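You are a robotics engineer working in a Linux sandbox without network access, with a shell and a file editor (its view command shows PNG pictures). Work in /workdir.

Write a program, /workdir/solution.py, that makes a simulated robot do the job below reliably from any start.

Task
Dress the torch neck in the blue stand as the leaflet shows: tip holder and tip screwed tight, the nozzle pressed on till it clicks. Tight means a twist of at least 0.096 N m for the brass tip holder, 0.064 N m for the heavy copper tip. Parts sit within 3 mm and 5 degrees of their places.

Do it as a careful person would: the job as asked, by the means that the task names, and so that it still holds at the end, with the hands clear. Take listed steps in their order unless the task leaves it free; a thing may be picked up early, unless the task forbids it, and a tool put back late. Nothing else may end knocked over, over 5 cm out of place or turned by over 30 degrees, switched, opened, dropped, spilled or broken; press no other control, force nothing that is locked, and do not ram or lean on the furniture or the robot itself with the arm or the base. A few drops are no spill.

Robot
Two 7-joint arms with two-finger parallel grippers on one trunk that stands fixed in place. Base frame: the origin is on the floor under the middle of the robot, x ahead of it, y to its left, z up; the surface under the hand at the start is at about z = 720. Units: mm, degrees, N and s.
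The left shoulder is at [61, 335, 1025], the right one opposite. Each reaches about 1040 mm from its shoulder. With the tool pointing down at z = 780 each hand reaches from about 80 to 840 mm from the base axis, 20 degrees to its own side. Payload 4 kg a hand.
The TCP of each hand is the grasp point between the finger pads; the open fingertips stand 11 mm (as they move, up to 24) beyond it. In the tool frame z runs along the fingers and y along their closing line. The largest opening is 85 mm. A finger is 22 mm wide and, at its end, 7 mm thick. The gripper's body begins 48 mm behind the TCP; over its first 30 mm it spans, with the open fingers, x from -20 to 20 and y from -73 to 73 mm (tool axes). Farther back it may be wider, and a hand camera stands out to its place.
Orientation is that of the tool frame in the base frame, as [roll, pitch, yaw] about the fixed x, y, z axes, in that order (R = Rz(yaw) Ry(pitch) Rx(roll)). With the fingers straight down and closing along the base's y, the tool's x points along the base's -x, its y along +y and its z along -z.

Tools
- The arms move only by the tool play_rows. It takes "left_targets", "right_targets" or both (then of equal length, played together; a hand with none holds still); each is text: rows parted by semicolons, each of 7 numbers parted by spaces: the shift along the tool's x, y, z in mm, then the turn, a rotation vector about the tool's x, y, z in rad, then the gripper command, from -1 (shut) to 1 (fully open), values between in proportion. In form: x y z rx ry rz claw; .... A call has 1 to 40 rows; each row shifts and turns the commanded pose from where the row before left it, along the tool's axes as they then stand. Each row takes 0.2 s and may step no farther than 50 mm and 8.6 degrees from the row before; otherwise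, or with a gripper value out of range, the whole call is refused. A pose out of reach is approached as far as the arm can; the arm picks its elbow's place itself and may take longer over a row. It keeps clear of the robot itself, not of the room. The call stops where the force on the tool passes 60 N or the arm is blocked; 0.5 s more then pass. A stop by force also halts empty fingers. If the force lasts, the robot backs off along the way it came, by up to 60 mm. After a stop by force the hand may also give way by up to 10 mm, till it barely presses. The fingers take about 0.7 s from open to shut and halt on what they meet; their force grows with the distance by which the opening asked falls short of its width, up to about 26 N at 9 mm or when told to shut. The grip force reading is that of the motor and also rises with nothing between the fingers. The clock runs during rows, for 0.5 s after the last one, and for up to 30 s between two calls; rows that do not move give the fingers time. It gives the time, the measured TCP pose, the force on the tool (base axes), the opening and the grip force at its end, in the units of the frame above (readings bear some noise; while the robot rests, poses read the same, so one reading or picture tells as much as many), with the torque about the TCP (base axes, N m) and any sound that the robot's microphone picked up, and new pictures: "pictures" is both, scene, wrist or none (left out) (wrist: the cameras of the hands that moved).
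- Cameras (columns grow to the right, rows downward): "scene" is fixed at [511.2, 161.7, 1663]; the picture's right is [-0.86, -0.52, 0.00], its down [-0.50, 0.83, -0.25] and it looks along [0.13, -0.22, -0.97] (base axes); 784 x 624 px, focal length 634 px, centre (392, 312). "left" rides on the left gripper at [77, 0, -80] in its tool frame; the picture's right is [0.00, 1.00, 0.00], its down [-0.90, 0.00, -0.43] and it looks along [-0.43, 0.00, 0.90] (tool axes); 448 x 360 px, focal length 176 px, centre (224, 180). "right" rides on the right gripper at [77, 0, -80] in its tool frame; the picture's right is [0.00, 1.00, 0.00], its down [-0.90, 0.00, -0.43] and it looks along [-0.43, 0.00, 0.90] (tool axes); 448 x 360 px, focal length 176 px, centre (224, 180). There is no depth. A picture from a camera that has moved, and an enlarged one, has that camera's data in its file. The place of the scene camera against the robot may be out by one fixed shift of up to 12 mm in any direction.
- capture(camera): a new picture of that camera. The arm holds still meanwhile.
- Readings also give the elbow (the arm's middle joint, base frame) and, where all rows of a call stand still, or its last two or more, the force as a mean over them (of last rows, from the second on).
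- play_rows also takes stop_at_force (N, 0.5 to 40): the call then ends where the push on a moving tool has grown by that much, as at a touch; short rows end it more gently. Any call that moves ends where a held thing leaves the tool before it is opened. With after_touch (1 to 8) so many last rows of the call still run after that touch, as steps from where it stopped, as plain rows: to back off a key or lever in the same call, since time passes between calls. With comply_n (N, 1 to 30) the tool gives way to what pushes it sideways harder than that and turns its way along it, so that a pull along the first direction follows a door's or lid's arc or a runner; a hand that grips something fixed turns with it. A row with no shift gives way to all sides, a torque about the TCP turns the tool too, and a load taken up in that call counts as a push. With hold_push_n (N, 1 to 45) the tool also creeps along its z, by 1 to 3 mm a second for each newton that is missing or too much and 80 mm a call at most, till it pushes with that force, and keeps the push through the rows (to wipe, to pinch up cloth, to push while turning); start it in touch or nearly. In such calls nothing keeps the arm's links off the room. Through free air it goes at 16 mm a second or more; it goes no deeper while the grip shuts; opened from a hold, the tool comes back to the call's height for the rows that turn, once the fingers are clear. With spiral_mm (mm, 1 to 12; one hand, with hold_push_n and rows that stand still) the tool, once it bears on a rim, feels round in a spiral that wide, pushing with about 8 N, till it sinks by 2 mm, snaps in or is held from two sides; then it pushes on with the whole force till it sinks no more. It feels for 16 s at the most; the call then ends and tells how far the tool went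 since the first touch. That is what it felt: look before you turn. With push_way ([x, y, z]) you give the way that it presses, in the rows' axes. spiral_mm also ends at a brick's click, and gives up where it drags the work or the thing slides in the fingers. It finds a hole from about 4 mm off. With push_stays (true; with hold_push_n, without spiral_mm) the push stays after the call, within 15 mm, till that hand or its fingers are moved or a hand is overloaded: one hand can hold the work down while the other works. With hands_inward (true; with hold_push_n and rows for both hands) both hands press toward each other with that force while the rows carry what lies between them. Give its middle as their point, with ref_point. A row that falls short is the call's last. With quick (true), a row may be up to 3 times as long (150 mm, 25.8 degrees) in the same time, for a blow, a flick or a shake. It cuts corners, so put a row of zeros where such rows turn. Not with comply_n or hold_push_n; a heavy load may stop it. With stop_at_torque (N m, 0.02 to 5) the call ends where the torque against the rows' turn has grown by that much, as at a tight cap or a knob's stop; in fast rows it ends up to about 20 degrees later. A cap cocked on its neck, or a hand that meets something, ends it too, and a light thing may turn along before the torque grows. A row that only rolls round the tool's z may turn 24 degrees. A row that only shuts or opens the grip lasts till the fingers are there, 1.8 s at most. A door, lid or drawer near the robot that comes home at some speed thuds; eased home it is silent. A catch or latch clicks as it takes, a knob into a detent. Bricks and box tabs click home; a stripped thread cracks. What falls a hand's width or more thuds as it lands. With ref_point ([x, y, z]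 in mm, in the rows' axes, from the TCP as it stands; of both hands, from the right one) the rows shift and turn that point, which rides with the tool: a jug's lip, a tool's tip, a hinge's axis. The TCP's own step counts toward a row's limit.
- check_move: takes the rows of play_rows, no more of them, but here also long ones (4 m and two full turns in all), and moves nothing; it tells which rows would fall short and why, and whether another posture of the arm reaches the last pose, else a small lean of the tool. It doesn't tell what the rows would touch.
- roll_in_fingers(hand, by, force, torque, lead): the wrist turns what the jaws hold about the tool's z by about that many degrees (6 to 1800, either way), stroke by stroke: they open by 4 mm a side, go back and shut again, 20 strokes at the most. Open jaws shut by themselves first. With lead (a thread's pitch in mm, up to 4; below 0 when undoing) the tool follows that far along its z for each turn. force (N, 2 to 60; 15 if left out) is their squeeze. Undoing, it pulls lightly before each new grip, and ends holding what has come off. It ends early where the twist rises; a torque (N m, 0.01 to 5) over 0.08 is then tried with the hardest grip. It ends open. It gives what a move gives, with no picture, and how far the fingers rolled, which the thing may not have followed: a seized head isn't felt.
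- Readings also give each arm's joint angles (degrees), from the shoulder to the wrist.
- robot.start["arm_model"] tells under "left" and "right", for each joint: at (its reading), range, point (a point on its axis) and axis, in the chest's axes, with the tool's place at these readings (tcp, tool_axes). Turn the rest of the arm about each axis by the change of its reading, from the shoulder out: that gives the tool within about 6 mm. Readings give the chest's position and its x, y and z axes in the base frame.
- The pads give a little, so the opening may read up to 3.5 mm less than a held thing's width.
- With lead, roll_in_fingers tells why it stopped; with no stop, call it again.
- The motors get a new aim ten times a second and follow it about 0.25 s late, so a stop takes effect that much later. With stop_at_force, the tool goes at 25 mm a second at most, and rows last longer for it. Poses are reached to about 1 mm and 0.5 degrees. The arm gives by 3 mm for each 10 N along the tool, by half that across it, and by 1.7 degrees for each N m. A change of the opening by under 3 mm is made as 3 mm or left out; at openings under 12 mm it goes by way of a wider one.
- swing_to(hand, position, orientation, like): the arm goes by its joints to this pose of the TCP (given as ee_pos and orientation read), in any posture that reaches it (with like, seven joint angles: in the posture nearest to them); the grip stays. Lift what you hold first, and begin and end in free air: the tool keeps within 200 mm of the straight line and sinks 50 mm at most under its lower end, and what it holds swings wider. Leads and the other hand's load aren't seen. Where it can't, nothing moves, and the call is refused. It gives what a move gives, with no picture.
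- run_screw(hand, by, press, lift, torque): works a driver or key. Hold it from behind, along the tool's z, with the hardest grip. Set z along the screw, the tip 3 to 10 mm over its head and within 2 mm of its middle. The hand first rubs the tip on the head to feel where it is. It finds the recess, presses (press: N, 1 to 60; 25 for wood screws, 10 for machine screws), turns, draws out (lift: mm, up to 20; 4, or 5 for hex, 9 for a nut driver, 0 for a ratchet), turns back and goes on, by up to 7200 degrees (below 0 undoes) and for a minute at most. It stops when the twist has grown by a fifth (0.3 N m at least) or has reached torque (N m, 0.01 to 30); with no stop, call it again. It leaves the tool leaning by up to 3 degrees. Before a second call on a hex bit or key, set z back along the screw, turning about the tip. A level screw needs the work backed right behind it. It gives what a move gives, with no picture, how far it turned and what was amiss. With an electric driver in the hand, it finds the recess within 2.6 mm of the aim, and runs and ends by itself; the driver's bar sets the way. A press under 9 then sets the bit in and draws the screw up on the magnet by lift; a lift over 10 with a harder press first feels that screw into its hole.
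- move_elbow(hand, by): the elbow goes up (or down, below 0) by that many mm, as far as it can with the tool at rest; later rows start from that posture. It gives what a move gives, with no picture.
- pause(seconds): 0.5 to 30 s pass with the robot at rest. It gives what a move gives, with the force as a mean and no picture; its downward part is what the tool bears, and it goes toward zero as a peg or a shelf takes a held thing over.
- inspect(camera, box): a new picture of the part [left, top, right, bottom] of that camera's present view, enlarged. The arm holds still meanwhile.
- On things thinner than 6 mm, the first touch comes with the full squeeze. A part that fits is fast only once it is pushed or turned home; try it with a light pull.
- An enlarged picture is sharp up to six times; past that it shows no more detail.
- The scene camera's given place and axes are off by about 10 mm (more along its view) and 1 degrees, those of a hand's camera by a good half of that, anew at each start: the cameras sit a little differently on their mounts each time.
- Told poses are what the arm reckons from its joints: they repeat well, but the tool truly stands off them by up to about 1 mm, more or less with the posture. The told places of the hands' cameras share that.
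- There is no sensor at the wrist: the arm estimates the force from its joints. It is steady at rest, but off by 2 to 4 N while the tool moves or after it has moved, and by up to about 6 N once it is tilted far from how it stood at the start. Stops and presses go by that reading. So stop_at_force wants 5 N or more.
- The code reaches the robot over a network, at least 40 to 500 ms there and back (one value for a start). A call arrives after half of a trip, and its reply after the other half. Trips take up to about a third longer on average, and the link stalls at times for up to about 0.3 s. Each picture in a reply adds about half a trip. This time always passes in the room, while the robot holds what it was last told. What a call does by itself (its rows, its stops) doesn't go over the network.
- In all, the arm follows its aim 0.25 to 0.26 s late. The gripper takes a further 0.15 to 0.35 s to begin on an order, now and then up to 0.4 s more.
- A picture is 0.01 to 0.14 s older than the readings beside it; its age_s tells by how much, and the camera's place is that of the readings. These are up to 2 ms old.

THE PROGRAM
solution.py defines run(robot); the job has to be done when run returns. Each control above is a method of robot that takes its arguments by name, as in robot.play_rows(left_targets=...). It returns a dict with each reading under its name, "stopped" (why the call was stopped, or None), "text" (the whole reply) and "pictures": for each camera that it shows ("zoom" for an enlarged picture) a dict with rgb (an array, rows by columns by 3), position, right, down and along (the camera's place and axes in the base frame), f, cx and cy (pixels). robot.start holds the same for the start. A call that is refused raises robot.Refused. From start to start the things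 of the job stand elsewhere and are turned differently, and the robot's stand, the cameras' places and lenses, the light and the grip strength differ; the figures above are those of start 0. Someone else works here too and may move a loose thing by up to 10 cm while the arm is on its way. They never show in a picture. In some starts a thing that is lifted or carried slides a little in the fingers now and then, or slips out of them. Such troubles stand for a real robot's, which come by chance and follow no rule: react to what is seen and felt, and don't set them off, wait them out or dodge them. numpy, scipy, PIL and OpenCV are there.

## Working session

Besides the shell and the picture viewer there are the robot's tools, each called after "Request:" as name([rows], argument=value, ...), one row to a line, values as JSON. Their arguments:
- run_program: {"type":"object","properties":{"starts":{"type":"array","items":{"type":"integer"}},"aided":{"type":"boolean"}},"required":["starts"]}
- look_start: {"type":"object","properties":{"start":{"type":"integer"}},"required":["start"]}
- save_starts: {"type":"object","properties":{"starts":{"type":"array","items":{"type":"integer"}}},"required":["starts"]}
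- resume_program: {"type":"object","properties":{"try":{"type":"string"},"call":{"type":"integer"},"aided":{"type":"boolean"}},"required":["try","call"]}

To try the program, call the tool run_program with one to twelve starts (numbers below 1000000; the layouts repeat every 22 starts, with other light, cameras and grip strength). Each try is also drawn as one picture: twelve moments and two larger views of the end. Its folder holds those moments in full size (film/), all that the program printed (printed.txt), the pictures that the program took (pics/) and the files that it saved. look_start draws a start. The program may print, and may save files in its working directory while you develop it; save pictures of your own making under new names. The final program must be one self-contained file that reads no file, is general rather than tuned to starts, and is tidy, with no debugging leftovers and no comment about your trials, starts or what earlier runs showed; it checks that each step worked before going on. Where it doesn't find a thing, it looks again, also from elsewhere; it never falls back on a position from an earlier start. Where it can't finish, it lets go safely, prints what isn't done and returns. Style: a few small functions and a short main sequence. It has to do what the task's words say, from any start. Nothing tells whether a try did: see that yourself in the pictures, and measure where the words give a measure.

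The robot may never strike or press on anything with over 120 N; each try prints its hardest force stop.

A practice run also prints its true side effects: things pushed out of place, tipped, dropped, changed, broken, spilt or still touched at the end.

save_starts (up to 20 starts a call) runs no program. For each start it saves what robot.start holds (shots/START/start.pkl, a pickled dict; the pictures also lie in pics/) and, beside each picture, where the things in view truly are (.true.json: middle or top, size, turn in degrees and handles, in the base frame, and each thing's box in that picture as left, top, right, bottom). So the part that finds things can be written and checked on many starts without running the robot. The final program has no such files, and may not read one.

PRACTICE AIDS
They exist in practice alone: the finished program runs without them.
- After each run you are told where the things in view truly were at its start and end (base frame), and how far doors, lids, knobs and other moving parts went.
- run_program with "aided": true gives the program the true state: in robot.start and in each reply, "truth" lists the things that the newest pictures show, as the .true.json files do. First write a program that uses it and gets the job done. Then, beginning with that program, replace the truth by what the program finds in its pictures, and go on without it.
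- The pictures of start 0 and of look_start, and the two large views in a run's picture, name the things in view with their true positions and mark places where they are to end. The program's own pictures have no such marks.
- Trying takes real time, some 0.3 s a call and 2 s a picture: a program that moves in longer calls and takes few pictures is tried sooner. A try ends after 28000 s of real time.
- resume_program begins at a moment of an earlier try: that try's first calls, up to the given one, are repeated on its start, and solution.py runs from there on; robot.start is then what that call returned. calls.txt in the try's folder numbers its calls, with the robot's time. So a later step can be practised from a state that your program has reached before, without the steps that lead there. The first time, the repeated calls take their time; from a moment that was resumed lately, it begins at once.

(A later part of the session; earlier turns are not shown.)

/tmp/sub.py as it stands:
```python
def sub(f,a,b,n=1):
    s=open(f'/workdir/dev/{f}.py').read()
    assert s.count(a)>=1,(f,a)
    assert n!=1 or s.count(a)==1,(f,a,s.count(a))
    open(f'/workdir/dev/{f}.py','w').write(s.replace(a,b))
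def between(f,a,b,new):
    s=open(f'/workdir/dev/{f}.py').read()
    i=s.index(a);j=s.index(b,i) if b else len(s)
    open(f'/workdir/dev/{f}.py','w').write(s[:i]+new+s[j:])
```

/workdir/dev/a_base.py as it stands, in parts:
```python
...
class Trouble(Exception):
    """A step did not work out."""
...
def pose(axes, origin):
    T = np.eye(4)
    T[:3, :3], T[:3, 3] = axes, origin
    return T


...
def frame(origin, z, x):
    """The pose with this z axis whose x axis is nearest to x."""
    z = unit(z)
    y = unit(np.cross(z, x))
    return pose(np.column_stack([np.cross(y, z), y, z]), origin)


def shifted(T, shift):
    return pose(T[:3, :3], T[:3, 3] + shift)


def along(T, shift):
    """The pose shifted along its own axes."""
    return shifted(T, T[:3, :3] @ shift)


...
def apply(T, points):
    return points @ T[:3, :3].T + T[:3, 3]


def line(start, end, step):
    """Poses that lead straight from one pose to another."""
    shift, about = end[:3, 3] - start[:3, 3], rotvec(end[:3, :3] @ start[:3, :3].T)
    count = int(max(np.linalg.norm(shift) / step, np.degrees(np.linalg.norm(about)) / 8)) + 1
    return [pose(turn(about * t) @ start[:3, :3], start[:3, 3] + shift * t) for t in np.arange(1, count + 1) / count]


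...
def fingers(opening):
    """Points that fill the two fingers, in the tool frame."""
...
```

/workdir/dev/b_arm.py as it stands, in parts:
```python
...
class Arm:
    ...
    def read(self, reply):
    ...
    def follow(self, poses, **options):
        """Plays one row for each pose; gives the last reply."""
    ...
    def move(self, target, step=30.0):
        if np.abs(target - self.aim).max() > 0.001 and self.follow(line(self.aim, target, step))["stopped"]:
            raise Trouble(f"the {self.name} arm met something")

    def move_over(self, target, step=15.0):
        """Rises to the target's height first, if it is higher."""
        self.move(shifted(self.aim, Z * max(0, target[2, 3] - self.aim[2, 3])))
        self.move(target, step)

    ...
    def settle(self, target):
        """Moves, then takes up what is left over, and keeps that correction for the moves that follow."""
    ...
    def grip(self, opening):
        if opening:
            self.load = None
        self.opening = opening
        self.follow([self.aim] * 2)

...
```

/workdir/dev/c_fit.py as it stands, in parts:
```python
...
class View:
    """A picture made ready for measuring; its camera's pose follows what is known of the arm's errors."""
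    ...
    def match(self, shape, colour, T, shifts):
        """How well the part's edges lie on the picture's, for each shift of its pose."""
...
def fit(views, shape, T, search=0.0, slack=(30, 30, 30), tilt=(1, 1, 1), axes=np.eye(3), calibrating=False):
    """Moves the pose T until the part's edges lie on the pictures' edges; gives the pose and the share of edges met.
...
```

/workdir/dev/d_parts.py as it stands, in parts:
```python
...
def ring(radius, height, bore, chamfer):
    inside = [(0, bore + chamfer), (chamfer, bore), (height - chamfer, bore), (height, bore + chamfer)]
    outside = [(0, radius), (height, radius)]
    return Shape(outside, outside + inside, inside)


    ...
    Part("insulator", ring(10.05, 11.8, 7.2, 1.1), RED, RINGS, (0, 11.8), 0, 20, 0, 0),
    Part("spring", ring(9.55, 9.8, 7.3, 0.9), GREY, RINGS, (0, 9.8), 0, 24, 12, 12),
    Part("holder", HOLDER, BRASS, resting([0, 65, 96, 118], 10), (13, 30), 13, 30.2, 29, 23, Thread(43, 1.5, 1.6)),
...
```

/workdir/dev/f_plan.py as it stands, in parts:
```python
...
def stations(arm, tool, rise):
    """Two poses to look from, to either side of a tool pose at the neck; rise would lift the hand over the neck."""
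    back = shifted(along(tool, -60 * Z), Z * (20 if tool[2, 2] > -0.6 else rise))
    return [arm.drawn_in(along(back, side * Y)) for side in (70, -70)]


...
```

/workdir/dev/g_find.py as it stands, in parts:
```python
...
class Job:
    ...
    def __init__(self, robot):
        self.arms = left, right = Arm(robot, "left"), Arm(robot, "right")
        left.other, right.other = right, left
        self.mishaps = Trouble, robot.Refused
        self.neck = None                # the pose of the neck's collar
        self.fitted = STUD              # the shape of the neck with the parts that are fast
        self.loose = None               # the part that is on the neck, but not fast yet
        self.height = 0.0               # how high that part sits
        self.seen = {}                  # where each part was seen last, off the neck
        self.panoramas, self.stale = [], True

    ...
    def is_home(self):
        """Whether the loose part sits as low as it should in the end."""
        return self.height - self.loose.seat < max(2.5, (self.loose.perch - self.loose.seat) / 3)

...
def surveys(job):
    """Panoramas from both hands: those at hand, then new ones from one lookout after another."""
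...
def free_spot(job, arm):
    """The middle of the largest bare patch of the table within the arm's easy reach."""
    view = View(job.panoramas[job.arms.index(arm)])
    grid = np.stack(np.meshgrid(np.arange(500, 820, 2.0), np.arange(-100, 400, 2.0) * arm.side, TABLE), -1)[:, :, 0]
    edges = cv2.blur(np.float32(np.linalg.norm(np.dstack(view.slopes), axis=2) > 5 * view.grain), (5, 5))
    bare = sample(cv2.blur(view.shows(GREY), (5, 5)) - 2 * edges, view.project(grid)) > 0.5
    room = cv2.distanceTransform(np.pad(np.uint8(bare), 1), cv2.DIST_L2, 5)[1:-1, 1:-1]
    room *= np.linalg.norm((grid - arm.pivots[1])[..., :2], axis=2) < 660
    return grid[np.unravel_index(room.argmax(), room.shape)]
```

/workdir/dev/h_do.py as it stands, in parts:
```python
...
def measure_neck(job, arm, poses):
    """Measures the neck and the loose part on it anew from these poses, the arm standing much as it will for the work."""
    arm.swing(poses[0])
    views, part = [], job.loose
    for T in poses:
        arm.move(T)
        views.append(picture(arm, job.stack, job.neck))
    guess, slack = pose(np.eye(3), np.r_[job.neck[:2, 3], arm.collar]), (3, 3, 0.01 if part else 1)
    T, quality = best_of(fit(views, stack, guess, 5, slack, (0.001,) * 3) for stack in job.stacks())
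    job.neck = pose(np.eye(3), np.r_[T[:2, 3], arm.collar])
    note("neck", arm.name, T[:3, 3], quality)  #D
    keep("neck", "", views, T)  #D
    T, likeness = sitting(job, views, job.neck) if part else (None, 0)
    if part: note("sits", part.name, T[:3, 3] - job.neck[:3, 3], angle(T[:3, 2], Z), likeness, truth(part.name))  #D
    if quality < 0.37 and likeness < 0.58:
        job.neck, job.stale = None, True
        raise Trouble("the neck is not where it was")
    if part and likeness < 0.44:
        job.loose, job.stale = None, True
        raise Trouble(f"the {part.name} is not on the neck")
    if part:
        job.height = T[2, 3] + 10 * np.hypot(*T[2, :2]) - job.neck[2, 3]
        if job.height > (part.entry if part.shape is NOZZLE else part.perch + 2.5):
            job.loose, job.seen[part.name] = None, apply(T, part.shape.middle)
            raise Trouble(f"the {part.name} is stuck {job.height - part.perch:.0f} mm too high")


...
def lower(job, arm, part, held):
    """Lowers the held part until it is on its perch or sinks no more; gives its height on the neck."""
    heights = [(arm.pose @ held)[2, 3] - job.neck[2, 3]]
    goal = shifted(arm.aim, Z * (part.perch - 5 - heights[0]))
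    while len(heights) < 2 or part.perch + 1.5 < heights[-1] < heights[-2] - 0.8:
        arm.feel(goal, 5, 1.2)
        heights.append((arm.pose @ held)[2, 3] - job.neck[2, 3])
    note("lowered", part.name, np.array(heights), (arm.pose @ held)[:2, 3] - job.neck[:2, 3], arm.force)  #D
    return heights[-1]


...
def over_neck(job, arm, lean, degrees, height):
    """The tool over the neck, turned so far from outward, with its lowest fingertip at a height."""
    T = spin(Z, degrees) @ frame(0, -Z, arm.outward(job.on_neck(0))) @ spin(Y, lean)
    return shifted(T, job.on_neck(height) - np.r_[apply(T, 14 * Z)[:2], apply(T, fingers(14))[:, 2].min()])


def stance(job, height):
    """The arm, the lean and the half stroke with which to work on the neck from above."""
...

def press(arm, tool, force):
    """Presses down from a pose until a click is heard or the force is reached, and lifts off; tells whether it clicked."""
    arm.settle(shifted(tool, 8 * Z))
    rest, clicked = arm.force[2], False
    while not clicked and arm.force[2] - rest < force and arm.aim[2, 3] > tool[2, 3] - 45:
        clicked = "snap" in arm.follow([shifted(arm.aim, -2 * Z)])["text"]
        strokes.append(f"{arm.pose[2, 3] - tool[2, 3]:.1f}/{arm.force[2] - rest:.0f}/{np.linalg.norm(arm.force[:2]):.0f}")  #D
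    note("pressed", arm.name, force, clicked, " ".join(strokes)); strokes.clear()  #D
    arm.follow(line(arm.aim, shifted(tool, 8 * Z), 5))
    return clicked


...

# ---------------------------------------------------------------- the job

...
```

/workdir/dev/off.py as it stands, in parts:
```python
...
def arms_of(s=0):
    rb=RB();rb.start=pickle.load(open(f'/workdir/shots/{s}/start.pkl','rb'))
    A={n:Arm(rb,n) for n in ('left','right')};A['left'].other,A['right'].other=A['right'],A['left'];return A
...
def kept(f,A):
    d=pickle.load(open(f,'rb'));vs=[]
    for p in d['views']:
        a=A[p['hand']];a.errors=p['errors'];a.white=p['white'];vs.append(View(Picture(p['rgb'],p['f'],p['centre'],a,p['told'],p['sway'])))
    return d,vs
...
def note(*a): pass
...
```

View /tmp/a.png

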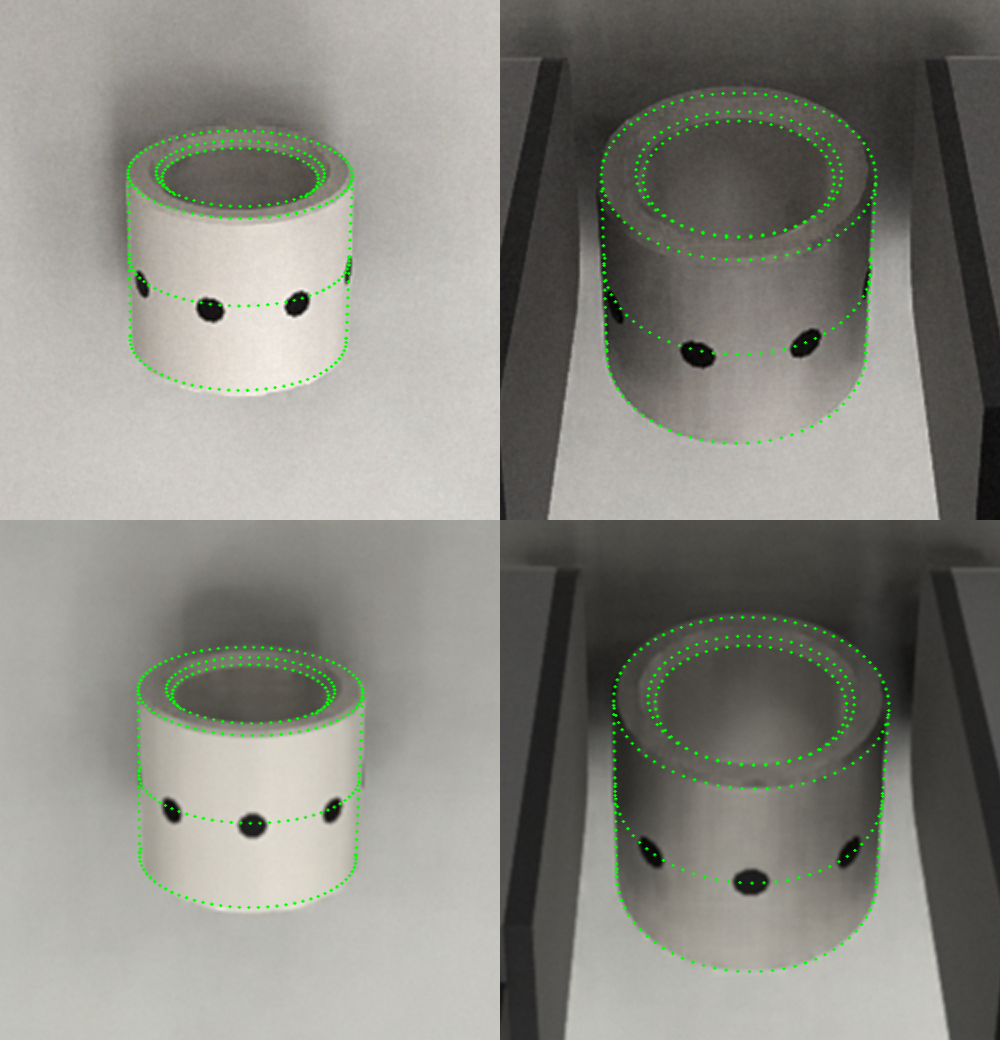

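```bash
cd /workdir; grep -l "neck is not where" runs/0*/log.txt; grep -B8 -A14 "neck is not where" runs/029_start0/log.txt | cut -c1-170 | head -40; for p in insulator spring holder diffuser tip nozzle; do echo "$p: $(cat runs/03[01]*/log.txt | grep "lowered $p" | sed 's/.*lowered [a-z]* \[\([^]]*\)\].*/\1/' | awk '{print $NF}' | sort -n | tr '\n' ' ')"; done
```

```text
runs/029_start0/log.txt
runs/029_start1/log.txt
runs/029_start2/log.txt
runs/029_start5/log.txt
runs/029_start6/log.txt
runs/029_start7/log.txt
runs/029_start8/log.txt
[115 191s] calibrated left [639.19 -53.59 796.66] 0.88 [2.44 0.18 2.54] [-0.74  0.07 -0.15 -0.   -0.    0.    0.07 -0.06 -0.07 -0.  ] 11
[115 191s] candidates insulator [(0.83, 574.0, 64.0), (0.76, 573.0, 69.0), (0.62, 406.0, 117.0), (0.6, 864.0, -498.0), (0.54, 890.0, -553.0)]
[140 218s] identify insulator [574.33  64.29 730.  ] [572.11  67.69 725.63] [ 0. -0.  1.] {'insulator': 0.92}
[140 218s] grasp [('left', 1.03, True, 6, 6)]
[148 237s] hover insulator 0.95 [ 0.15 -0.06  0.1 ]
[154 247s] down insulator [-0.05  0.05  0.25] [ 0.5 -1.7  1.5] 26.0
[157 251s] gripped insulator 0.92 20.0 20.1 [-1.83 -0.02 20.18]
[166 263s] neck left [636.97 -51.31 796.89] 0.19
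[166 263s] trouble the neck is not where it was ([673.0, 7.0, 914.0], 0) fit_part:1343 fetch:1314 set_on:1176 aim_at_neck:1148
[170 279s] laid [546. 234. 720.] -0.57
[202 297s] neck candidate 0.77 [ 602.99 -108.36  809.8 ]
[240 372s] calibrated right [ 603.5  -108.87  797.08] 0.84 [ 0.26 -3.66 -3.63] [-0.24 -0.22  0.16  0.01  0.04 -0.08 -0.03  0.07  0.07 -0.01] 11
[283 453s] calibrated left [ 602.86 -108.19  796.92] 0.82 [2.44 0.18 2.54] [-0.74  0.07 -0.15 -0.   -0.    0.    0.07 -0.06 -0.07 -0.  ] 11
[309 479s] identify insulator [546. 234. 728.] [545.34 233.09 725.5 ] [ 0.01 -0.    1.  ] {'insulator': 0.93}
[309 479s] grasp [('left', 1.03, True, 6, 6)]
[317 499s] hover insulator 0.94 [-0.14  0.   -0.35]
[323 510s] down insulator [0.04 0.22 0.68] [-0.4 -1.2  0.1] 26.0
[326 513s] gripped insulator 0.93 20.0 20.1 [-2.03  0.31 20.5 ]
[335 525s] neck left [ 603.04 -108.03  797.  ] 0.92
[337 527s] in hand insulator 0.89 0.42 [-0.21  0.41  0.  ] [-0.17  0.42 -0.04] 0.33 20.0
[340 538s] lowered insulator [36.6   0.41] [0.07 0.2 ] [-0.1 -1.1  2. ]
[349 548s] neck left [ 602.97 -108.15  796.66] 0.85
[349 548s] sits insulator [ 0.08 -0.3   1.18] 0.77 0.73 ([603.0, -108.0, 804.0], 0)
--
[1034 1730s] press 1.49 26.9 [-1.5 -0.9] False
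[1035 1732s] press 1.79 30.2 [-1.3 -0.6] False
[1036 1733s] press 1.69 31.1 [-2.8 -0.8] False
[1037 1734s] press 1.69 32.7 [-3.2 -1. ] False
[1038 1734s] press 1.69 34.2 [-3.7 -1.3] False
[1039 1736s] STOPPED play_rows stopped in row 5 (right hand): the held thing left the tool; the commanded pose is now the measured one
[1039 1736s] trouble the right arm met something ([603.0, -107.0, 840.0], 1) fit_part:1345 fasten:1326 press_home:1290 move:248
[1047 1744s] neck right [ 603.44 -107.99  797.28] 0.22
[1047 1744s] trouble the neck is not where it was ([603.0, -107.0, 840.0], 1) fit_part:1345 fasten:1321 height_on_neck:1212 aim_at_neck:1148
[1078 1762s] neck candidate 0.6 [ 606.57 -113.25  844.39]
[1116 1836s] calibrated right [ 603.24 -108.29  781.23] 0.66 [ 0.26 -3.66 -3.63] [-0.24 -0.22  0.16  0.01  0.04 -0.08 -0.03  0.07  0.07 -0.01] 11
[1116 1836s] neck candidate 0.46 [ 525.37 -159.81  844.39]
[1146 1889s] calibrated right [ 528.45 -156.51  771.75] 0.13 [ 0.26 -3.66 -3.63] [-0.24 -0.22  0.16  0.01  0.04 -0.08 -0.03  0.07  0.07 -0.01] 9
[1180 1916s] neck candidate 0.47 [610.15 -95.72 844.39]
[1218 1992s] calibrated right [ 603.39 -108.51  785.85] 0.43 [ 0.26 -3.66 -3.63] [-0.24 -0.22  0.16  0.01  0.04 -0.08 -0.03  0.07  0.07 -0.01] 11
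[1260 2073s] calibrated left [ 602.6  -107.68  780.68] 0.63 [2.44 0.18 2.54] [-0.74  0.07 -0.15 -0.   -0.    0.    0.07 -0.06 -0.07 -0.  ] 11
insulator: -0.01 0.01 0.13 0.2 0.3 0.39 0.42 0.46 0.55 0.64 0.71 0.89 1.11 1.3 1.36 1.39 13.07 18.87 19.29 19.85 20.66 20.69 20.76 
spring: 11.78 11.92 11.93 11.97 11.99 12.03 12.13 12.13 12.15 12.22 12.25 12.31 12.38 12.38 12.44 12.64 12.65 12.82 12.88 19.8 20.02 
holder: 27.23 27.35 27.77 27.78 27.8 27.82 27.83 27.93 28.07 28.14 28.22 28.52 28.61 28.66 28.69 28.87 28.91 28.94 29.06 30.13 
diffuser: 33.5 34.52 34.64 34.8 34.8 35.01 35.03 35.09 35.49 35.55 35.59 35.65 35.73 35.76 35.88 36.03 36.15 36.22 36.37 42.65 52.69 52.85 53.44 53.45 53.48 53.66 53.77 
tip: 48.85 49.15 49.27 49.34 49.34 49.42 49.42 49.44 49.52 49.53 49.54 49.57 49.59 49.61 49.69 49.86 50.06 50.12 50.43 50.44 51.85 51.99 52. 52.01 52.02 52.05 52.09 52.15 54.55 54.9 55.03 55.09 
nozzle: 12.68 12.77 12.97 12.98 13.29 13.87 14.05 14.28 14.38 14.55 14.75 18.71 18.76 19.17 19.31 20.18 20.59 34.98 51.25 51.31 52.14 52.32 
```

```bash
cd /workdir; for s in 12 13 14 15 16 17 18 19 20 21; do echo "== $s"; grep -E "\] (nipped|pressed|sits nozzle)" runs/031_start$s/log.txt | sed 's/^[^]]*\] //' | awk '/pressed/{n=NF; print $1,$2,$3,$4,$(n-2),$(n-1),$n; next} {print}' | cut -c1-250; done
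```

```text
== 12
nipped True 0.50/18.0/2/2 0.41/18.0/0/0
nipped True 0.19/12.0/0/2 0.19/12.0/3/2 0.19/12.0/2/1
sits nozzle [-0.26 -0.19 13.28] 0.37 0.78 None
pressed right 8 False 0.9/5/2 0.7/7/2 -0.1/9/2
pressed right 18 False -0.9/16/3 -1.2/18/3 -1.4/20/5
pressed right 22 True -9.8/9/2 -10.0/11/2 -10.9/11/2
sits nozzle [-2.45 -0.38  0.94] 1.88 0.78 None
== 13
nipped True 0.14/18.0/2/2 0.21/18.0/2/2 0.31/18.0/1/1
nipped True 0.18/11.9/2/2 0.14/11.9/3/3 0.08/11.9/2/2
sits nozzle [-0.12  1.01 15.46] 3.47 0.66 None
pressed right 8 False -3.3/6/3 -3.7/7/3 -4.0/9/2
pressed right 18 False -4.7/15/1 -4.9/18/1 -4.8/19/2
pressed right 22 False -6.1/18/3 -6.4/20/3 -6.6/22/4
pressed right 28 True -7.1/15/3 -7.3/17/3 -16.4/10/3
sits nozzle [-1.42  0.99  2.34] 3.11 0.64 None
== 14
nipped True 0.40/18.4/1/0 0.41/18.4/2/1
nipped True 0.06/12.0/1/1 0.05/12.0/0/2 0.02/12.0/2/2
sits nozzle [ 0.33  0.31 14.92] 0.29 0.66 None
pressed left 8 False -0.6/5/1 -1.0/7/1 -1.4/8/1
pressed left 18 True -9.8/9/1 -11.8/9/0 -13.2/10/1
sits nozzle [0.62 0.03 2.28] 0.25 0.61 None
== 15
nipped True 0.45/18.2/3/2 0.38/18.2/2/3
nipped True 0.07/11.6/4/3 0.03/11.6/1/2 0.12/11.6/1/2
sits nozzle [ 0.11  0.04 13.37] 0.28 0.67 None
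pressed right 8 False 0.5/7/1 -0.0/7/3 -0.3/9/3
pressed right 18 True -8.0/7/2 -10.2/7/2 -11.7/9/4
sits nozzle [-0.1  -1.11  1.53] 0.75 0.69 None
== 16
nipped True 0.00/17.2/1/1 0.36/17.2/1/2 0.27/17.2/2/1
nipped True 0.01/12.1/1/2 0.12/12.1/3/2 0.02/12.1/3/1
sits nozzle [ 0.14 -0.15 13.07] 0.18 0.7 None
pressed right 8 False 0.4/5/2 0.3/8/2 -0.0/10/2
pressed right 18 True -7.3/10/2 -9.2/10/2 -11.4/10/2
sits nozzle [-0.37  0.17  1.51] 0.4 0.76 None
== 17
nipped True 0.34/18.5/3/2 0.36/18.5/3/2
nipped True 0.04/12.0/0/3 0.05/12.0/1/3 0.02/12.0/0/1
sits nozzle [ 0.94 -0.29 20.18] 3.41 0.76 None
pressed right 8 False -7.0/6/2 -7.5/8/2 -7.8/9/2
pressed right 18 True -14.8/11/3 -16.4/11/4 -18.9/12/4
sits nozzle [ 0.45 -0.61  2.21] 0.96 0.71 None
== 18
nipped True 0.38/17.9/2/2 0.48/17.9/2/5
nipped True 0.12/12.2/1/2 0.03/12.2/4/4 -0.05/12.2/3/1
== 19
nipped True 0.33/18.4/1/0 0.31/18.4/2/2
nipped True 0.02/12.1/0/2 0.13/12.1/2/1 0.05/12.1/4/2
sits nozzle [-0.68 -1.   16.28] 1.34 0.71 None
pressed right 8 False -2.2/5/0 -2.4/7/1 -3.3/10/2
pressed right 18 True -12.3/8/1 -12.5/9/0 -14.4/8/0
sits nozzle [-0.36  0.32  1.87] 0.37 0.72 None
== 20
nipped True 0.46/18.4/3/4 0.42/18.4/1/2
nipped True 0.08/12.0/1/1 0.04/12.0/2/1 0.04/12.0/0/1
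sits nozzle [-0.1   0.21 20.19] 2.83 0.65 None
pressed right 8 False -5.8/4/3 -5.9/7/3 -6.3/9/4
pressed right 18 False -6.7/14/5 -6.8/16/4 -6.8/18/7
pressed right 22 False -7.1/19/3 -7.2/21/3 -7.2/23/4
pressed right 28 True -8.4/22/5 -8.6/24/7 -18.0/15/5
sits nozzle [-1.11  0.13  3.  ] 2.55 0.65 None
== 21
nipped True 0.34/18.5/2/1 0.29/18.5/4/4
nipped True 0.07/11.5/0/4 0.10/11.5/2/2 0.09/11.5/3/1
sits nozzle [ 0.34 -0.15 18.91] 3.36 0.75 None
pressed right 8 False -5.6/5/2 -6.0/6/2 -6.4/9/2
pressed right 18 True -15.0/10/1 -15.6/11/3 -17.4/12/1
sits nozzle [ 2.28 -0.89  2.07] 1.42 0.71 None
```

```bash
cd /workdir; cat > /tmp/ed.py <<'E'
exec(open('/tmp/sub.py').read())
between('h_do','def press(arm','# ---------------------------------------------------------------- the job','''def press(job, arm, lean, force):
    """Presses on the nozzle's rim, drawing it upright, until it clicks or the force is reached; tells if it clicked."""
    rim, tool = apply(job.sits, Z * job.loose.shape.high), over_neck(job, arm, lean, 0, 0)
    tips = apply(tool, fingers(12))
    tool = shifted(tool, rim - tips[tips[:, 2] < tips[:, 2].min() + 0.3].mean(0))
    arm.grip(12)
    arm.move_over(shifted(tool, 30 * Z))
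    arm.settle(shifted(tool, 8 * Z))
    rest, askew, clicked = arm.force[2], (rim - job.sits[:3, 3]) * [1, 1, 0], False
    while not clicked and arm.force[2] - rest < force and arm.aim[2, 3] > rim[2] - 30:
        righting = 0.4 * askew * (arm.force[2] - rest > 4)
        askew = askew - righting
        clicked = "snap" in arm.follow([shifted(arm.aim, -2 * Z - righting)])["text"]
        strokes.append(f"{arm.pose[2, 3] - tool[2, 3]:.1f}/{arm.force[2] - rest:.0f}/{np.linalg.norm(arm.force[:2]):.0f}")  #D
    note("pressed", arm.name, force, clicked, " ".join(strokes)); strokes.clear()  #D
    arm.follow(line(arm.aim, shifted(arm.aim, Z * (tool[2, 3] + 8 - arm.aim[2, 3])), 5))
    arm.move(shifted(tool, 30 * Z))
    return clicked


def press_home(job, part):
    """Presses the nozzle on, a little harder each time that it jams; tells whether it is in."""
    top = job.height + part.shape.high
    arm, lean, _ = stance(job, top)
    for force in (18, 22, 28):
        measure_neck(job, arm, stations(arm, over_neck(job, arm, lean, 0, top), 30))
        if job.is_home() or press(job, arm, lean, force):
            return True
    return False


''')
sub('h_do','arm.aim[2, 3] > rim[2] - 30','arm.aim[2, 3] > tool[2, 3] - 45')
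sub('h_do','''        job.height = T[2, 3] + 10 * np.hypot(*T[2, :2]) - job.neck[2, 3]''','''        job.sits, job.height = T, T[2, 3] + 10 * np.hypot(*T[2, :2]) - job.neck[2, 3]''')
sub('g_find','''        self.height = 0.0               # how high that part sits
''','''        self.sits = None                # that part's pose
        self.height = 0.0               # and its height on the neck
''')
sub('h_do','part.perch - 5 - heights[0]','part.perch - 6 - heights[0]')
sub('h_do','''    return heights[-1]
''','''    if heights[-1] < part.perch - 4:
        job.neck, job.stale = None, True
        raise Trouble(f"the neck is not under the {part.name}")
    return heights[-1]
''')
sub('g_find','view = View(job.panoramas[job.arms.index(arm)])','view = next(view for view in next(surveys(job)) if view.arm is arm)')
sub('d_parts','(0, 9.8), 0, 24, 12, 12)','(0, 9.8), 0, 19.5, 12, 12)')
E
python3 /tmp/ed.py
cat > /tmp/ev.py <<'E'
import os;os.environ['MODS']='a_base b_arm c_fit d_parts e_obst f_plan g_find h_do'
exec(open('/workdir/dev/off.py').read())
opts=[(9.6,16,6.7,.5),(9.6,16,6.7,1.0),(9.6,16,6.7,1.3),(9.6,16,6.5,1.3),(9.6,16.4,6.7,1.3),(9.5,16,6.6,1.3),(9.6,15.6,6.7,1.3)]
R=[]
for f in sorted(glob.glob('/workdir/runs/03*/log.txt')):
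  for l in open(f):
    m=re.match(r'\[(\d+) .*identify diffuser \[.*?\] \[(.*?)\] \[(.*?)\].*diffuser.: ([\d.]+)',l)
    if m and float(m[4])>.5 and float(m[4])>float(re.search(r"spring.: ([\d.]+)",l)[1]):
        A=arms_of(0);d,vs=kept(os.path.dirname(f)+f'/k{int(m[1]):04d}_examine_diffuser.pkl',A)
        mid,ax=(np.array(m[k].split(),float) for k in (2,3))
        r=[]
        for o in opts:
            S=ring(*o);r.append(fit(vs[:5],S,along(frame(mid,ax,np.array([.3,.5,.2])),-S.middle))[1])
        R.append([abs(ax[2])]+r)
R=np.array(R);print('lying',(R[:,0]<.5).sum(),R[R[:,0]<.5].mean(0)[1:]);print('standing',R[R[:,0]>.5].mean(0)[1:])
E
python3 /tmp/ev.py
```

```text
lying 7 [0.52 0.54 0.53 0.53 0.58 0.5  0.51]
standing [0.69 0.79 0.74 0.75 0.75 0.73 0.72]
```

```bash
cd /workdir; ls dev; wc -l dev/*.py solution.py; cat dev/b.sh dev/mk.sh; grep -n "ring(" dev/d_parts.py
```

```text
a_base.py
b.sh
b_arm.py
c_fit.py
d_parts.py
dbg.py
dbg2.py
dry.sh
e_obst.py
f_plan.py
g_find.py
h_do.py
last.sh
lint.py
mk.sh
mock.py
mont.py
mounts0.pkl
mounts1.pkl
mounts10.pkl
mounts11.pkl
mounts2.pkl
mounts3.pkl
mounts4.pkl
mounts5.pkl
mounts6.pkl
mounts7.pkl
mounts8.pkl
mounts9.pkl
off.py
old25
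old26
old29
old30
old31
ov.py
poses.pkl
t1.py
t2.py
t3.py
t4.py
t5.py
t6.py
x0.py
   120 dev/a_base.py
   245 dev/b_arm.py
   210 dev/c_fit.py
   106 dev/d_parts.py
    20 dev/dbg.py
    56 dev/dbg2.py
    37 dev/e_obst.py
   114 dev/f_plan.py
   188 dev/g_find.py
   364 dev/h_do.py
    11 dev/lint.py
    66 dev/mock.py
    12 dev/mont.py
    40 dev/off.py
    15 dev/ov.py
    43 dev/t1.py
    28 dev/t2.py
    41 dev/t3.py
    34 dev/t4.py
    47 dev/t5.py
    22 dev/t6.py
    21 dev/x0.py
  1432 solution.py
  3272 total
sh /workdir/dev/mk.sh a_base b_arm c_fit d_parts e_obst f_plan g_find h_do dbg2 "$@"
cd /workdir; cat $(for f in "$@"; do echo dev/$f.py; done) > solution.py; python3 -c "import ast;ast.parse(open('solution.py').read())"
26:def ring(radius, height, bore, chamfer):
56:    Part("insulator", ring(10.05, 11.8, 7.2, 1.1), RED, RINGS, (0, 11.8), 0, 20, 0, 0),
57:    Part("spring", ring(9.55, 9.8, 7.3, 0.9), GREY, RINGS, (0, 9.8), 0, 19.5, 12, 12),
59:    Part("diffuser", ring(9.6, 16, 6.7, 0.5), GREY, RINGS, (0, 16), 0, 47, 35, 35),
```

```bash
cd /workdir; cat dev/a_base.py dev/b_arm.py
```

```text
import os; os.environ.update(OMP_NUM_THREADS="1", OPENBLAS_NUM_THREADS="1")  #D
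from collections import namedtuple
from contextlib import suppress
from functools import cache
from typing import NamedTuple

import cv2
import numpy as np
from scipy.spatial import cKDTree
from scipy.spatial.transform import Rotation

cv2.setNumThreads(1); import ctypes; ctypes.CDLL("libc.so.6").mallopt(-3, 4 << 20); ctypes.CDLL("libc.so.6").mallopt(-1, 16 << 20)  #D
X, Y, Z = np.eye(3)
TABLE = 720.0
COLLAR = 797.0                          # about how high the stand holds the neck's collar
CLEAR = 895.0                           # above this height a hand passes over everything on the table
ARM, HAND = 735.0, 309.5                # shoulder to wrist, stretched; wrist to TCP
FINGERTIP = 24.0                        # beyond the TCP, at the openings used here
CAMERA = np.array([[0, -0.9025, -0.4307, 77], [1, 0, 0, 0], [0, -0.4307, 0.9025, -80], [0, 0, 0, 1]])


class Trouble(Exception):
    """A step did not work out."""


class Lost(Exception):
    """Something is nowhere to be found."""


# ---------------------------------------------------------------- geometry

def unit(v):
    return v / np.linalg.norm(v, axis=-1, keepdims=True)


def turn(vector):
    return Rotation.from_rotvec(vector).as_matrix()


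def rotvec(matrix):
    return Rotation.from_matrix(matrix).as_rotvec()


def euler(T):
    """Roll, pitch and yaw in degrees; also where the x axis stands upright."""
    yaw = np.arctan2(T[1, 0], T[0, 0])
    R = turn(-yaw * Z) @ T[:3, :3]
    return np.degrees([np.arctan2(-R[1, 2], R[1, 1]), np.arctan2(-R[2, 0], R[0, 0]), yaw]).tolist()


def heading(degrees):
    return np.array([np.cos(np.radians(degrees)), np.sin(np.radians(degrees)), 0.0])


def angle(a, b):
    return np.degrees(np.arccos(np.clip(unit(a) @ unit(b), -1, 1)))


def pose(axes, origin):
    T = np.eye(4)
    T[:3, :3], T[:3, 3] = axes, origin
    return T


def spin(axis, degrees):
    return pose(turn(axis * np.radians(degrees)), 0)


def frame(origin, z, x):
    """The pose with this z axis whose x axis is nearest to x."""
    z = unit(z)
    y = unit(np.cross(z, x))
    return pose(np.column_stack([np.cross(y, z), y, z]), origin)


def shifted(T, shift):
    return pose(T[:3, :3], T[:3, 3] + shift)


def along(T, shift):
    """The pose shifted along its own axes."""
    return shifted(T, T[:3, :3] @ shift)


def nudged(T, change):
    """The pose shifted along and turned about its own axes."""
    return T @ pose(turn(change[3:]), change[:3])


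def apply(T, points):
    return points @ T[:3, :3].T + T[:3, 3]


def line(start, end, step):
    """Poses that lead straight from one pose to another."""
    shift, about = end[:3, 3] - start[:3, 3], rotvec(end[:3, :3] @ start[:3, :3].T)
    count = int(max(np.linalg.norm(shift) / step, np.degrees(np.linalg.norm(about)) / 8)) + 1
    return [pose(turn(about * t) @ start[:3, :3], start[:3, 3] + shift * t) for t in np.arange(1, count + 1) / count]


def block(x, y, z, spacing):
    """Points that fill a box."""
    ranges = [np.linspace(a, b, int((b - a) / spacing) + 2) for a, b in (x, y, z)]
    return np.stack(np.meshgrid(*ranges), -1).reshape(-1, 3)


@cache
def fingers(opening):
    """Points that fill the two fingers, in the tool frame."""
    inner = opening / 2
    one = np.vstack([block((-9, 9), (inner, inner + 7.5), (FINGERTIP - 2, FINGERTIP), 4),
                     block((-11, 11), (inner, inner + 7.5), (0, FINGERTIP - 3), 5),
                     block((-10, 10), (inner + 8, inner + 14), (-12, FINGERTIP - 7), 7),
                     block((-14, 14), (inner, inner + 27), (-40, -14), 10)])
    return np.vstack([one, one * [1, -1, 1]])


BODY = np.vstack([block((-20, 20), (-68, 68), (-85, -42), 15), block((-50, 40), (-40, 40), (-120, -78), 20),
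                  block((60, 92), (-16, 16), (-105, -72), 16), block((-46, 70), (-48, 48), (-160, -115), 25),
                  block((-46, 46), (-46, 46), (-HAND, -160), 40)])


# ---------------------------------------------------------------- arms

class Arm:
    """One arm: its readings, its kinematics, its moves and its camera."""

    def __init__(self, robot, name):
        self.robot, self.name = robot, name
        self.side = 1 if name == "left" else -1
        model = robot.start["arm_model"][name]
        chest = np.array(robot.start["chest position"])
        self.zero = np.radians(model["at"])
        self.limits = np.radians(model["range"])
        self.pivots = np.array(model["point"]) + chest
        self.axes = unit(np.array(model["axis"]))
        tool = np.array(model["tool_axes"])
        self.tool = frame(np.array(model["tcp"]) + chest, tool[2], tool[0])
        self.lens = robot.start["pictures"][name]
        self.errors = np.zeros(13)      # by how much the camera is off on its mount (6), and each joint off its reading
        self.white = np.zeros(2)        # the chroma that the camera gives the grey table
        self.collar = COLLAR            # how high the camera shows the neck's collar
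        self.load = None                # points of the held part, in the tool frame
        self.grasp = None               # how it was picked up
        self.turned = 0.0               # how far the hand stands turned on a thread
        self.clear = CLEAR
        self.other, self.parked = None, True
        self.read(robot.start)
        self.aim, self.opening = self.pose, 85.0

    def read(self, reply):
        get = lambda key: np.array(reply[f"{self.name}_{key}"], float)
        told = pose(Rotation.from_euler("xyz", get("orientation"), degrees=True).as_matrix(), get("ee_pos"))
        self.joints = np.radians(get("joint angles"))
        self.pose = nudged(told, self.sway(told) @ self.errors[6:])
        self.force, self.twist, self.width = get("force"), get("ft_torque")[2], float(get("width"))
        if reply.get("stopped"):
            self.aim = self.pose
        if self.load is not None and (self.width < 6 or "left the tool" in (reply["stopped"] or "")):
            self.load = None
            raise Trouble("the part slipped out of the fingers")
        return reply

    def forward(self, joints):
        """The tool pose, its Jacobian and the elbow."""
        turns = turn(self.axes * (joints - self.zero)[:, None])
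        T, pivots, axes = np.eye(4), [], []
        for R, pivot, axis in zip(turns, self.pivots, self.axes):
            pivots.append(apply(T, pivot))
            axes.append(T[:3, :3] @ axis)
            T = T @ pose(R, pivot - R @ pivot)
        T = T @ self.tool
        return T, np.vstack([np.cross(axes, T[:3, 3] - pivots).T / 300, np.transpose(axes)]), pivots[3]

    def sway(self, T):
        """How each joint shifts and turns a pose that rides on the hand, in that pose's axes."""
        tool, J, _ = self.forward(self.joints)
        shifts = 300 * J[:3] + np.cross(J[3:].T, (T - tool)[:3, 3]).T
        return np.vstack([T[:3, :3].T @ shifts, T[:3, :3].T @ J[3:]])

    def descend(self, target, joints, easing=0):
        """Joint angles for a pose, found from the given ones and clear of the joints' ends, or None."""
        rest, weight = joints.copy(), np.array([1, 1, 2, 0, 0.2, 0.2, 0])
        low, high = (self.limits + np.radians([10, -10])).T
        low[3] = np.radians(18)
        for step in range(easing + 25):
            T, J, _ = self.forward(joints)
            miss = np.r_[(target[:3, 3] - T[:3, 3]) / 300, rotvec(target[:3, :3] @ T[:3, :3].T)]
            if step > easing and np.linalg.norm(miss) < 0.002:
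                return joints
            inverse = J.T @ np.linalg.inv(J @ J.T + 0.0005 * np.eye(6))
            change = inverse @ miss + (np.eye(7) - inverse @ J) @ (weight * (rest - joints)) * 0.3 * (step < easing)
            joints = joints + change / max(1, np.abs(change).max() / 0.4)
            if step < easing:
                joints[6] = (joints[6] + np.pi) % (2 * np.pi) - np.pi
            joints = np.clip(joints, low, high)
        return None

    def outward(self, point):
        """The level direction from the shoulder to a point."""
        return unit((point - self.pivots[1]) * [1, 1, 0])

    def spare_reach(self, target):
        return ARM - np.linalg.norm(apply(target, -HAND * Z) - self.pivots[1])

    def is_easy(self, joints):
        """Whether a posture has the wrist unflipped and the elbow up and not out to the side."""
        if joints is None:
            return False
        x, y, z = self.forward(joints)[2]
        return joints[1] > 0 and abs(joints[4]) < 2 and z > 1000 and (x > 330 or abs(y) < 430)

    def solve(self, target):
        """An easy posture for a pose, or None."""
        if self.spare_reach(target) < 0:
            return None
        for swivel, wrist in ((0, 70), (-35, 70), (35, 70), (0, -50)):
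            joints = np.radians([-15, 50, swivel, 70, 20, wrist, 0])
            T = self.forward(joints)[0]
            joints[6] = np.arctan2(target[:3, 0] @ T[:3, 1], target[:3, 0] @ T[:3, 0]) * self.side
            joints = self.descend(target, joints, easing=15)
            if self.is_easy(joints):
                return joints
        return None

    def reaches(self, *targets):
        """Whether there are postures for all these poses that leave some reach and some roll to spare."""
        postures = (self.solve(T) if self.spare_reach(T) > 15 else None for T in targets)
        return all(joints is not None and abs(joints[6]) < 2.6 for joints in postures)

    def follow(self, poses, **options):
        """Plays one row for each pose; gives the last reply."""
        claw = np.clip(self.opening / 42.5 - 1, -1, 1)
        for first in range(0, len(poses), 40):
            part = poses[first:first + 40]
            steps = [np.linalg.inv(a) @ b for a, b in zip([self.aim] + part, part)]
            text = "; ".join(" ".join(f"{v:.5f}" for v in [*T[:3, 3], *rotvec(T[:3, :3]), claw]) for T in steps)
            reply = self.robot.play_rows(**{f"{self.name}_targets": text}, pictures="none", **options)
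            self.aim = part[-1]
            if self.read(reply)["stopped"]:
                return reply
            if np.linalg.norm(self.pose[:3, 3] - self.aim[:3, 3]) > 32:
                self.hop(self.joints, self.pose)
                raise Trouble(f"the {self.name} arm fell short")
        return reply

    def move(self, target, step=30.0):
        if np.abs(target - self.aim).max() > 0.001 and self.follow(line(self.aim, target, step))["stopped"]:
            raise Trouble(f"the {self.name} arm met something")

    def move_over(self, target, step=15.0):
        """Rises to the target's height first, if it is higher."""
        self.move(shifted(self.aim, Z * max(0, target[2, 3] - self.aim[2, 3])))
        self.move(target, step)

    def feel(self, target, force, step=4.0):
        """Moves until a touch; tells whether there was one."""
        return bool(self.follow(line(self.aim, target, step), stop_at_force=force)["stopped"])

    def settle(self, target):
        """Moves, then takes up what is left over, and keeps that correction for the moves that follow."""
        self.move(target)
        for _ in range(3):
            miss = target[:3, 3] - self.pose[:3, 3]
            if 0.4 < np.linalg.norm(miss) < 5:
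                self.move(shifted(self.aim, 0.8 * miss))
        self.aim = target

    def grip(self, opening):
        if opening:
            self.load = None
        self.opening = opening
        self.follow([self.aim] * 2)

    def hop(self, joints, target=None):
        """One short swing to a posture."""
        target = self.forward(joints)[0] if target is None else target
        self.aim = self.pose
        self.read(self.robot.swing_to(hand=self.name, position=target[:3, 3].tolist(),
                                      orientation=euler(target), like=np.degrees(joints).tolist()))
        if np.linalg.norm(self.pose[:3, 3] - target[:3, 3]) > 10:
            self.aim = self.pose
            raise Trouble(f"the {self.name} arm was held up")
        self.aim = target

    def cleared(self, T):
        """The pose, lifted clear of everything on the table and drawn back into reach."""
        points = np.vstack([fingers(max(self.opening, self.width)), BODY] + [self.load] * (self.load is not None))
        return self.drawn_in(shifted(T, Z * max(0, self.clear - apply(T, points)[:, 2].min())))

    def drawn_in(self, T):
        for _ in range(60):
            if self.spare_reach(T) < 16:
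                T = shifted(T, -4 * self.outward(apply(T, -HAND * Z)))
        return T

    def swing(self, target):
        """Rises, and goes over everything on the table to above the target."""
        start, end = self.cleared(self.aim), self.cleared(target)
        last = self.solve(end)
        if last is None:
            raise Trouble(f"the {self.name} arm can't reach {target[:3, 3].round()}")
        if not self.other.parked:
            self.other.park()
        self.parked = False
        self.move(start)
        first = self.joints
        count = int(np.abs((last - first) * [1, 1, 1, 1, 0.7, 1, 0.35]).max() / 0.6) + 1
        for t in np.arange(1, count) / count:
            guess = first + (last - first) * t
            T = self.cleared(pose(self.forward(guess)[0][:3, :3], (start + (end - start) * t)[:3, 3]))
            joints = self.descend(T, guess)
            self.hop(joints if self.is_easy(joints) else guess, T)
        self.hop(last, end)

    def unfold(self):
        """From any posture into the one that the other moves start from."""
        if self.joints[1] < 0:
            self.read(self.robot.move_elbow(hand=self.name, by=200))
            for shoulder in (self.joints[0], 0):
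                self.hop(np.r_[shoulder, 0, shoulder, np.radians([90, 0, 90]), self.joints[6]])
        self.park()

    def park(self):
        self.swing(frame(np.array([480, 400 * self.side, 1000]), -Z, X))
        self.parked = True

    def leaning(self, places, local, lean=15):
        """Tool poses, all turned alike and leaning outward, that bring a point of the tool to each of the places."""
        upright = frame(0, -Z, self.outward(np.mean(places, axis=0)))
        for lean in range(lean, 70, 5):
            T = upright @ spin(Y, lean)
            poses = [shifted(T, place - apply(T, local)) for place in places]
            if min(map(self.spare_reach, poses)) > 35:
                break
        return poses

    def zoom(self, box):
        picture = self.robot.inspect(camera=self.name, box=[float(v) for v in box])["pictures"]["zoom"]
        told = frame(*(np.array(picture[key], float) for key in ("position", "along", "right")))
        centre = np.array([picture["cx"], picture["cy"]]) - 0.5
        return Picture(picture["rgb"], picture["f"], centre, self, told, np.hstack([np.eye(6), self.sway(told)]))

    def look(self, target, half):
        """An enlarged view that shows about half mm to each side of the target."""
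        self.read(self.robot.pause(seconds=0.5))
        local = apply(np.linalg.inv(nudged(self.pose @ CAMERA, self.errors[:6])), target)
        size, f = np.array(self.lens["rgb"].shape[1::-1]), self.lens["f"]
        reach = size * np.clip(half * f / local[2] / size[1], 1 / 12, 1 / 2)
        middle = np.clip(local[:2] / local[2] * f + [self.lens["cx"], self.lens["cy"]], reach, size - reach)
        return View(self.zoom([*middle - reach, *middle + reach]))

    def panorama(self):
        """A picture of all that the camera sees beyond the fingers, put together from enlarged ones."""
        self.read(self.robot.pause(seconds=0.5))
        tile = np.tile(self.lens["rgb"].shape[1::-1], 2) / 4
        tiles = [[self.zoom(tile * [c, r, c + 1, r + 1]) for c in range(4)] for r in range(3)]
        rows = [joined([tile.rgb for tile in row]).swapaxes(0, 1) for row in tiles]
        picture = tiles[0][0]._replace(rgb=joined(rows).swapaxes(0, 1))
        chroma = View(picture).chroma()[::8, ::8].reshape(-1, 2)
        grey = np.median(chroma, axis=0)
        for _ in range(3):
            grey = np.median(chroma[(np.abs(chroma - grey) < 0.15).all(1)], axis=0)
        self.white = self.white + grey * (not self.white.any())
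        return picture
```

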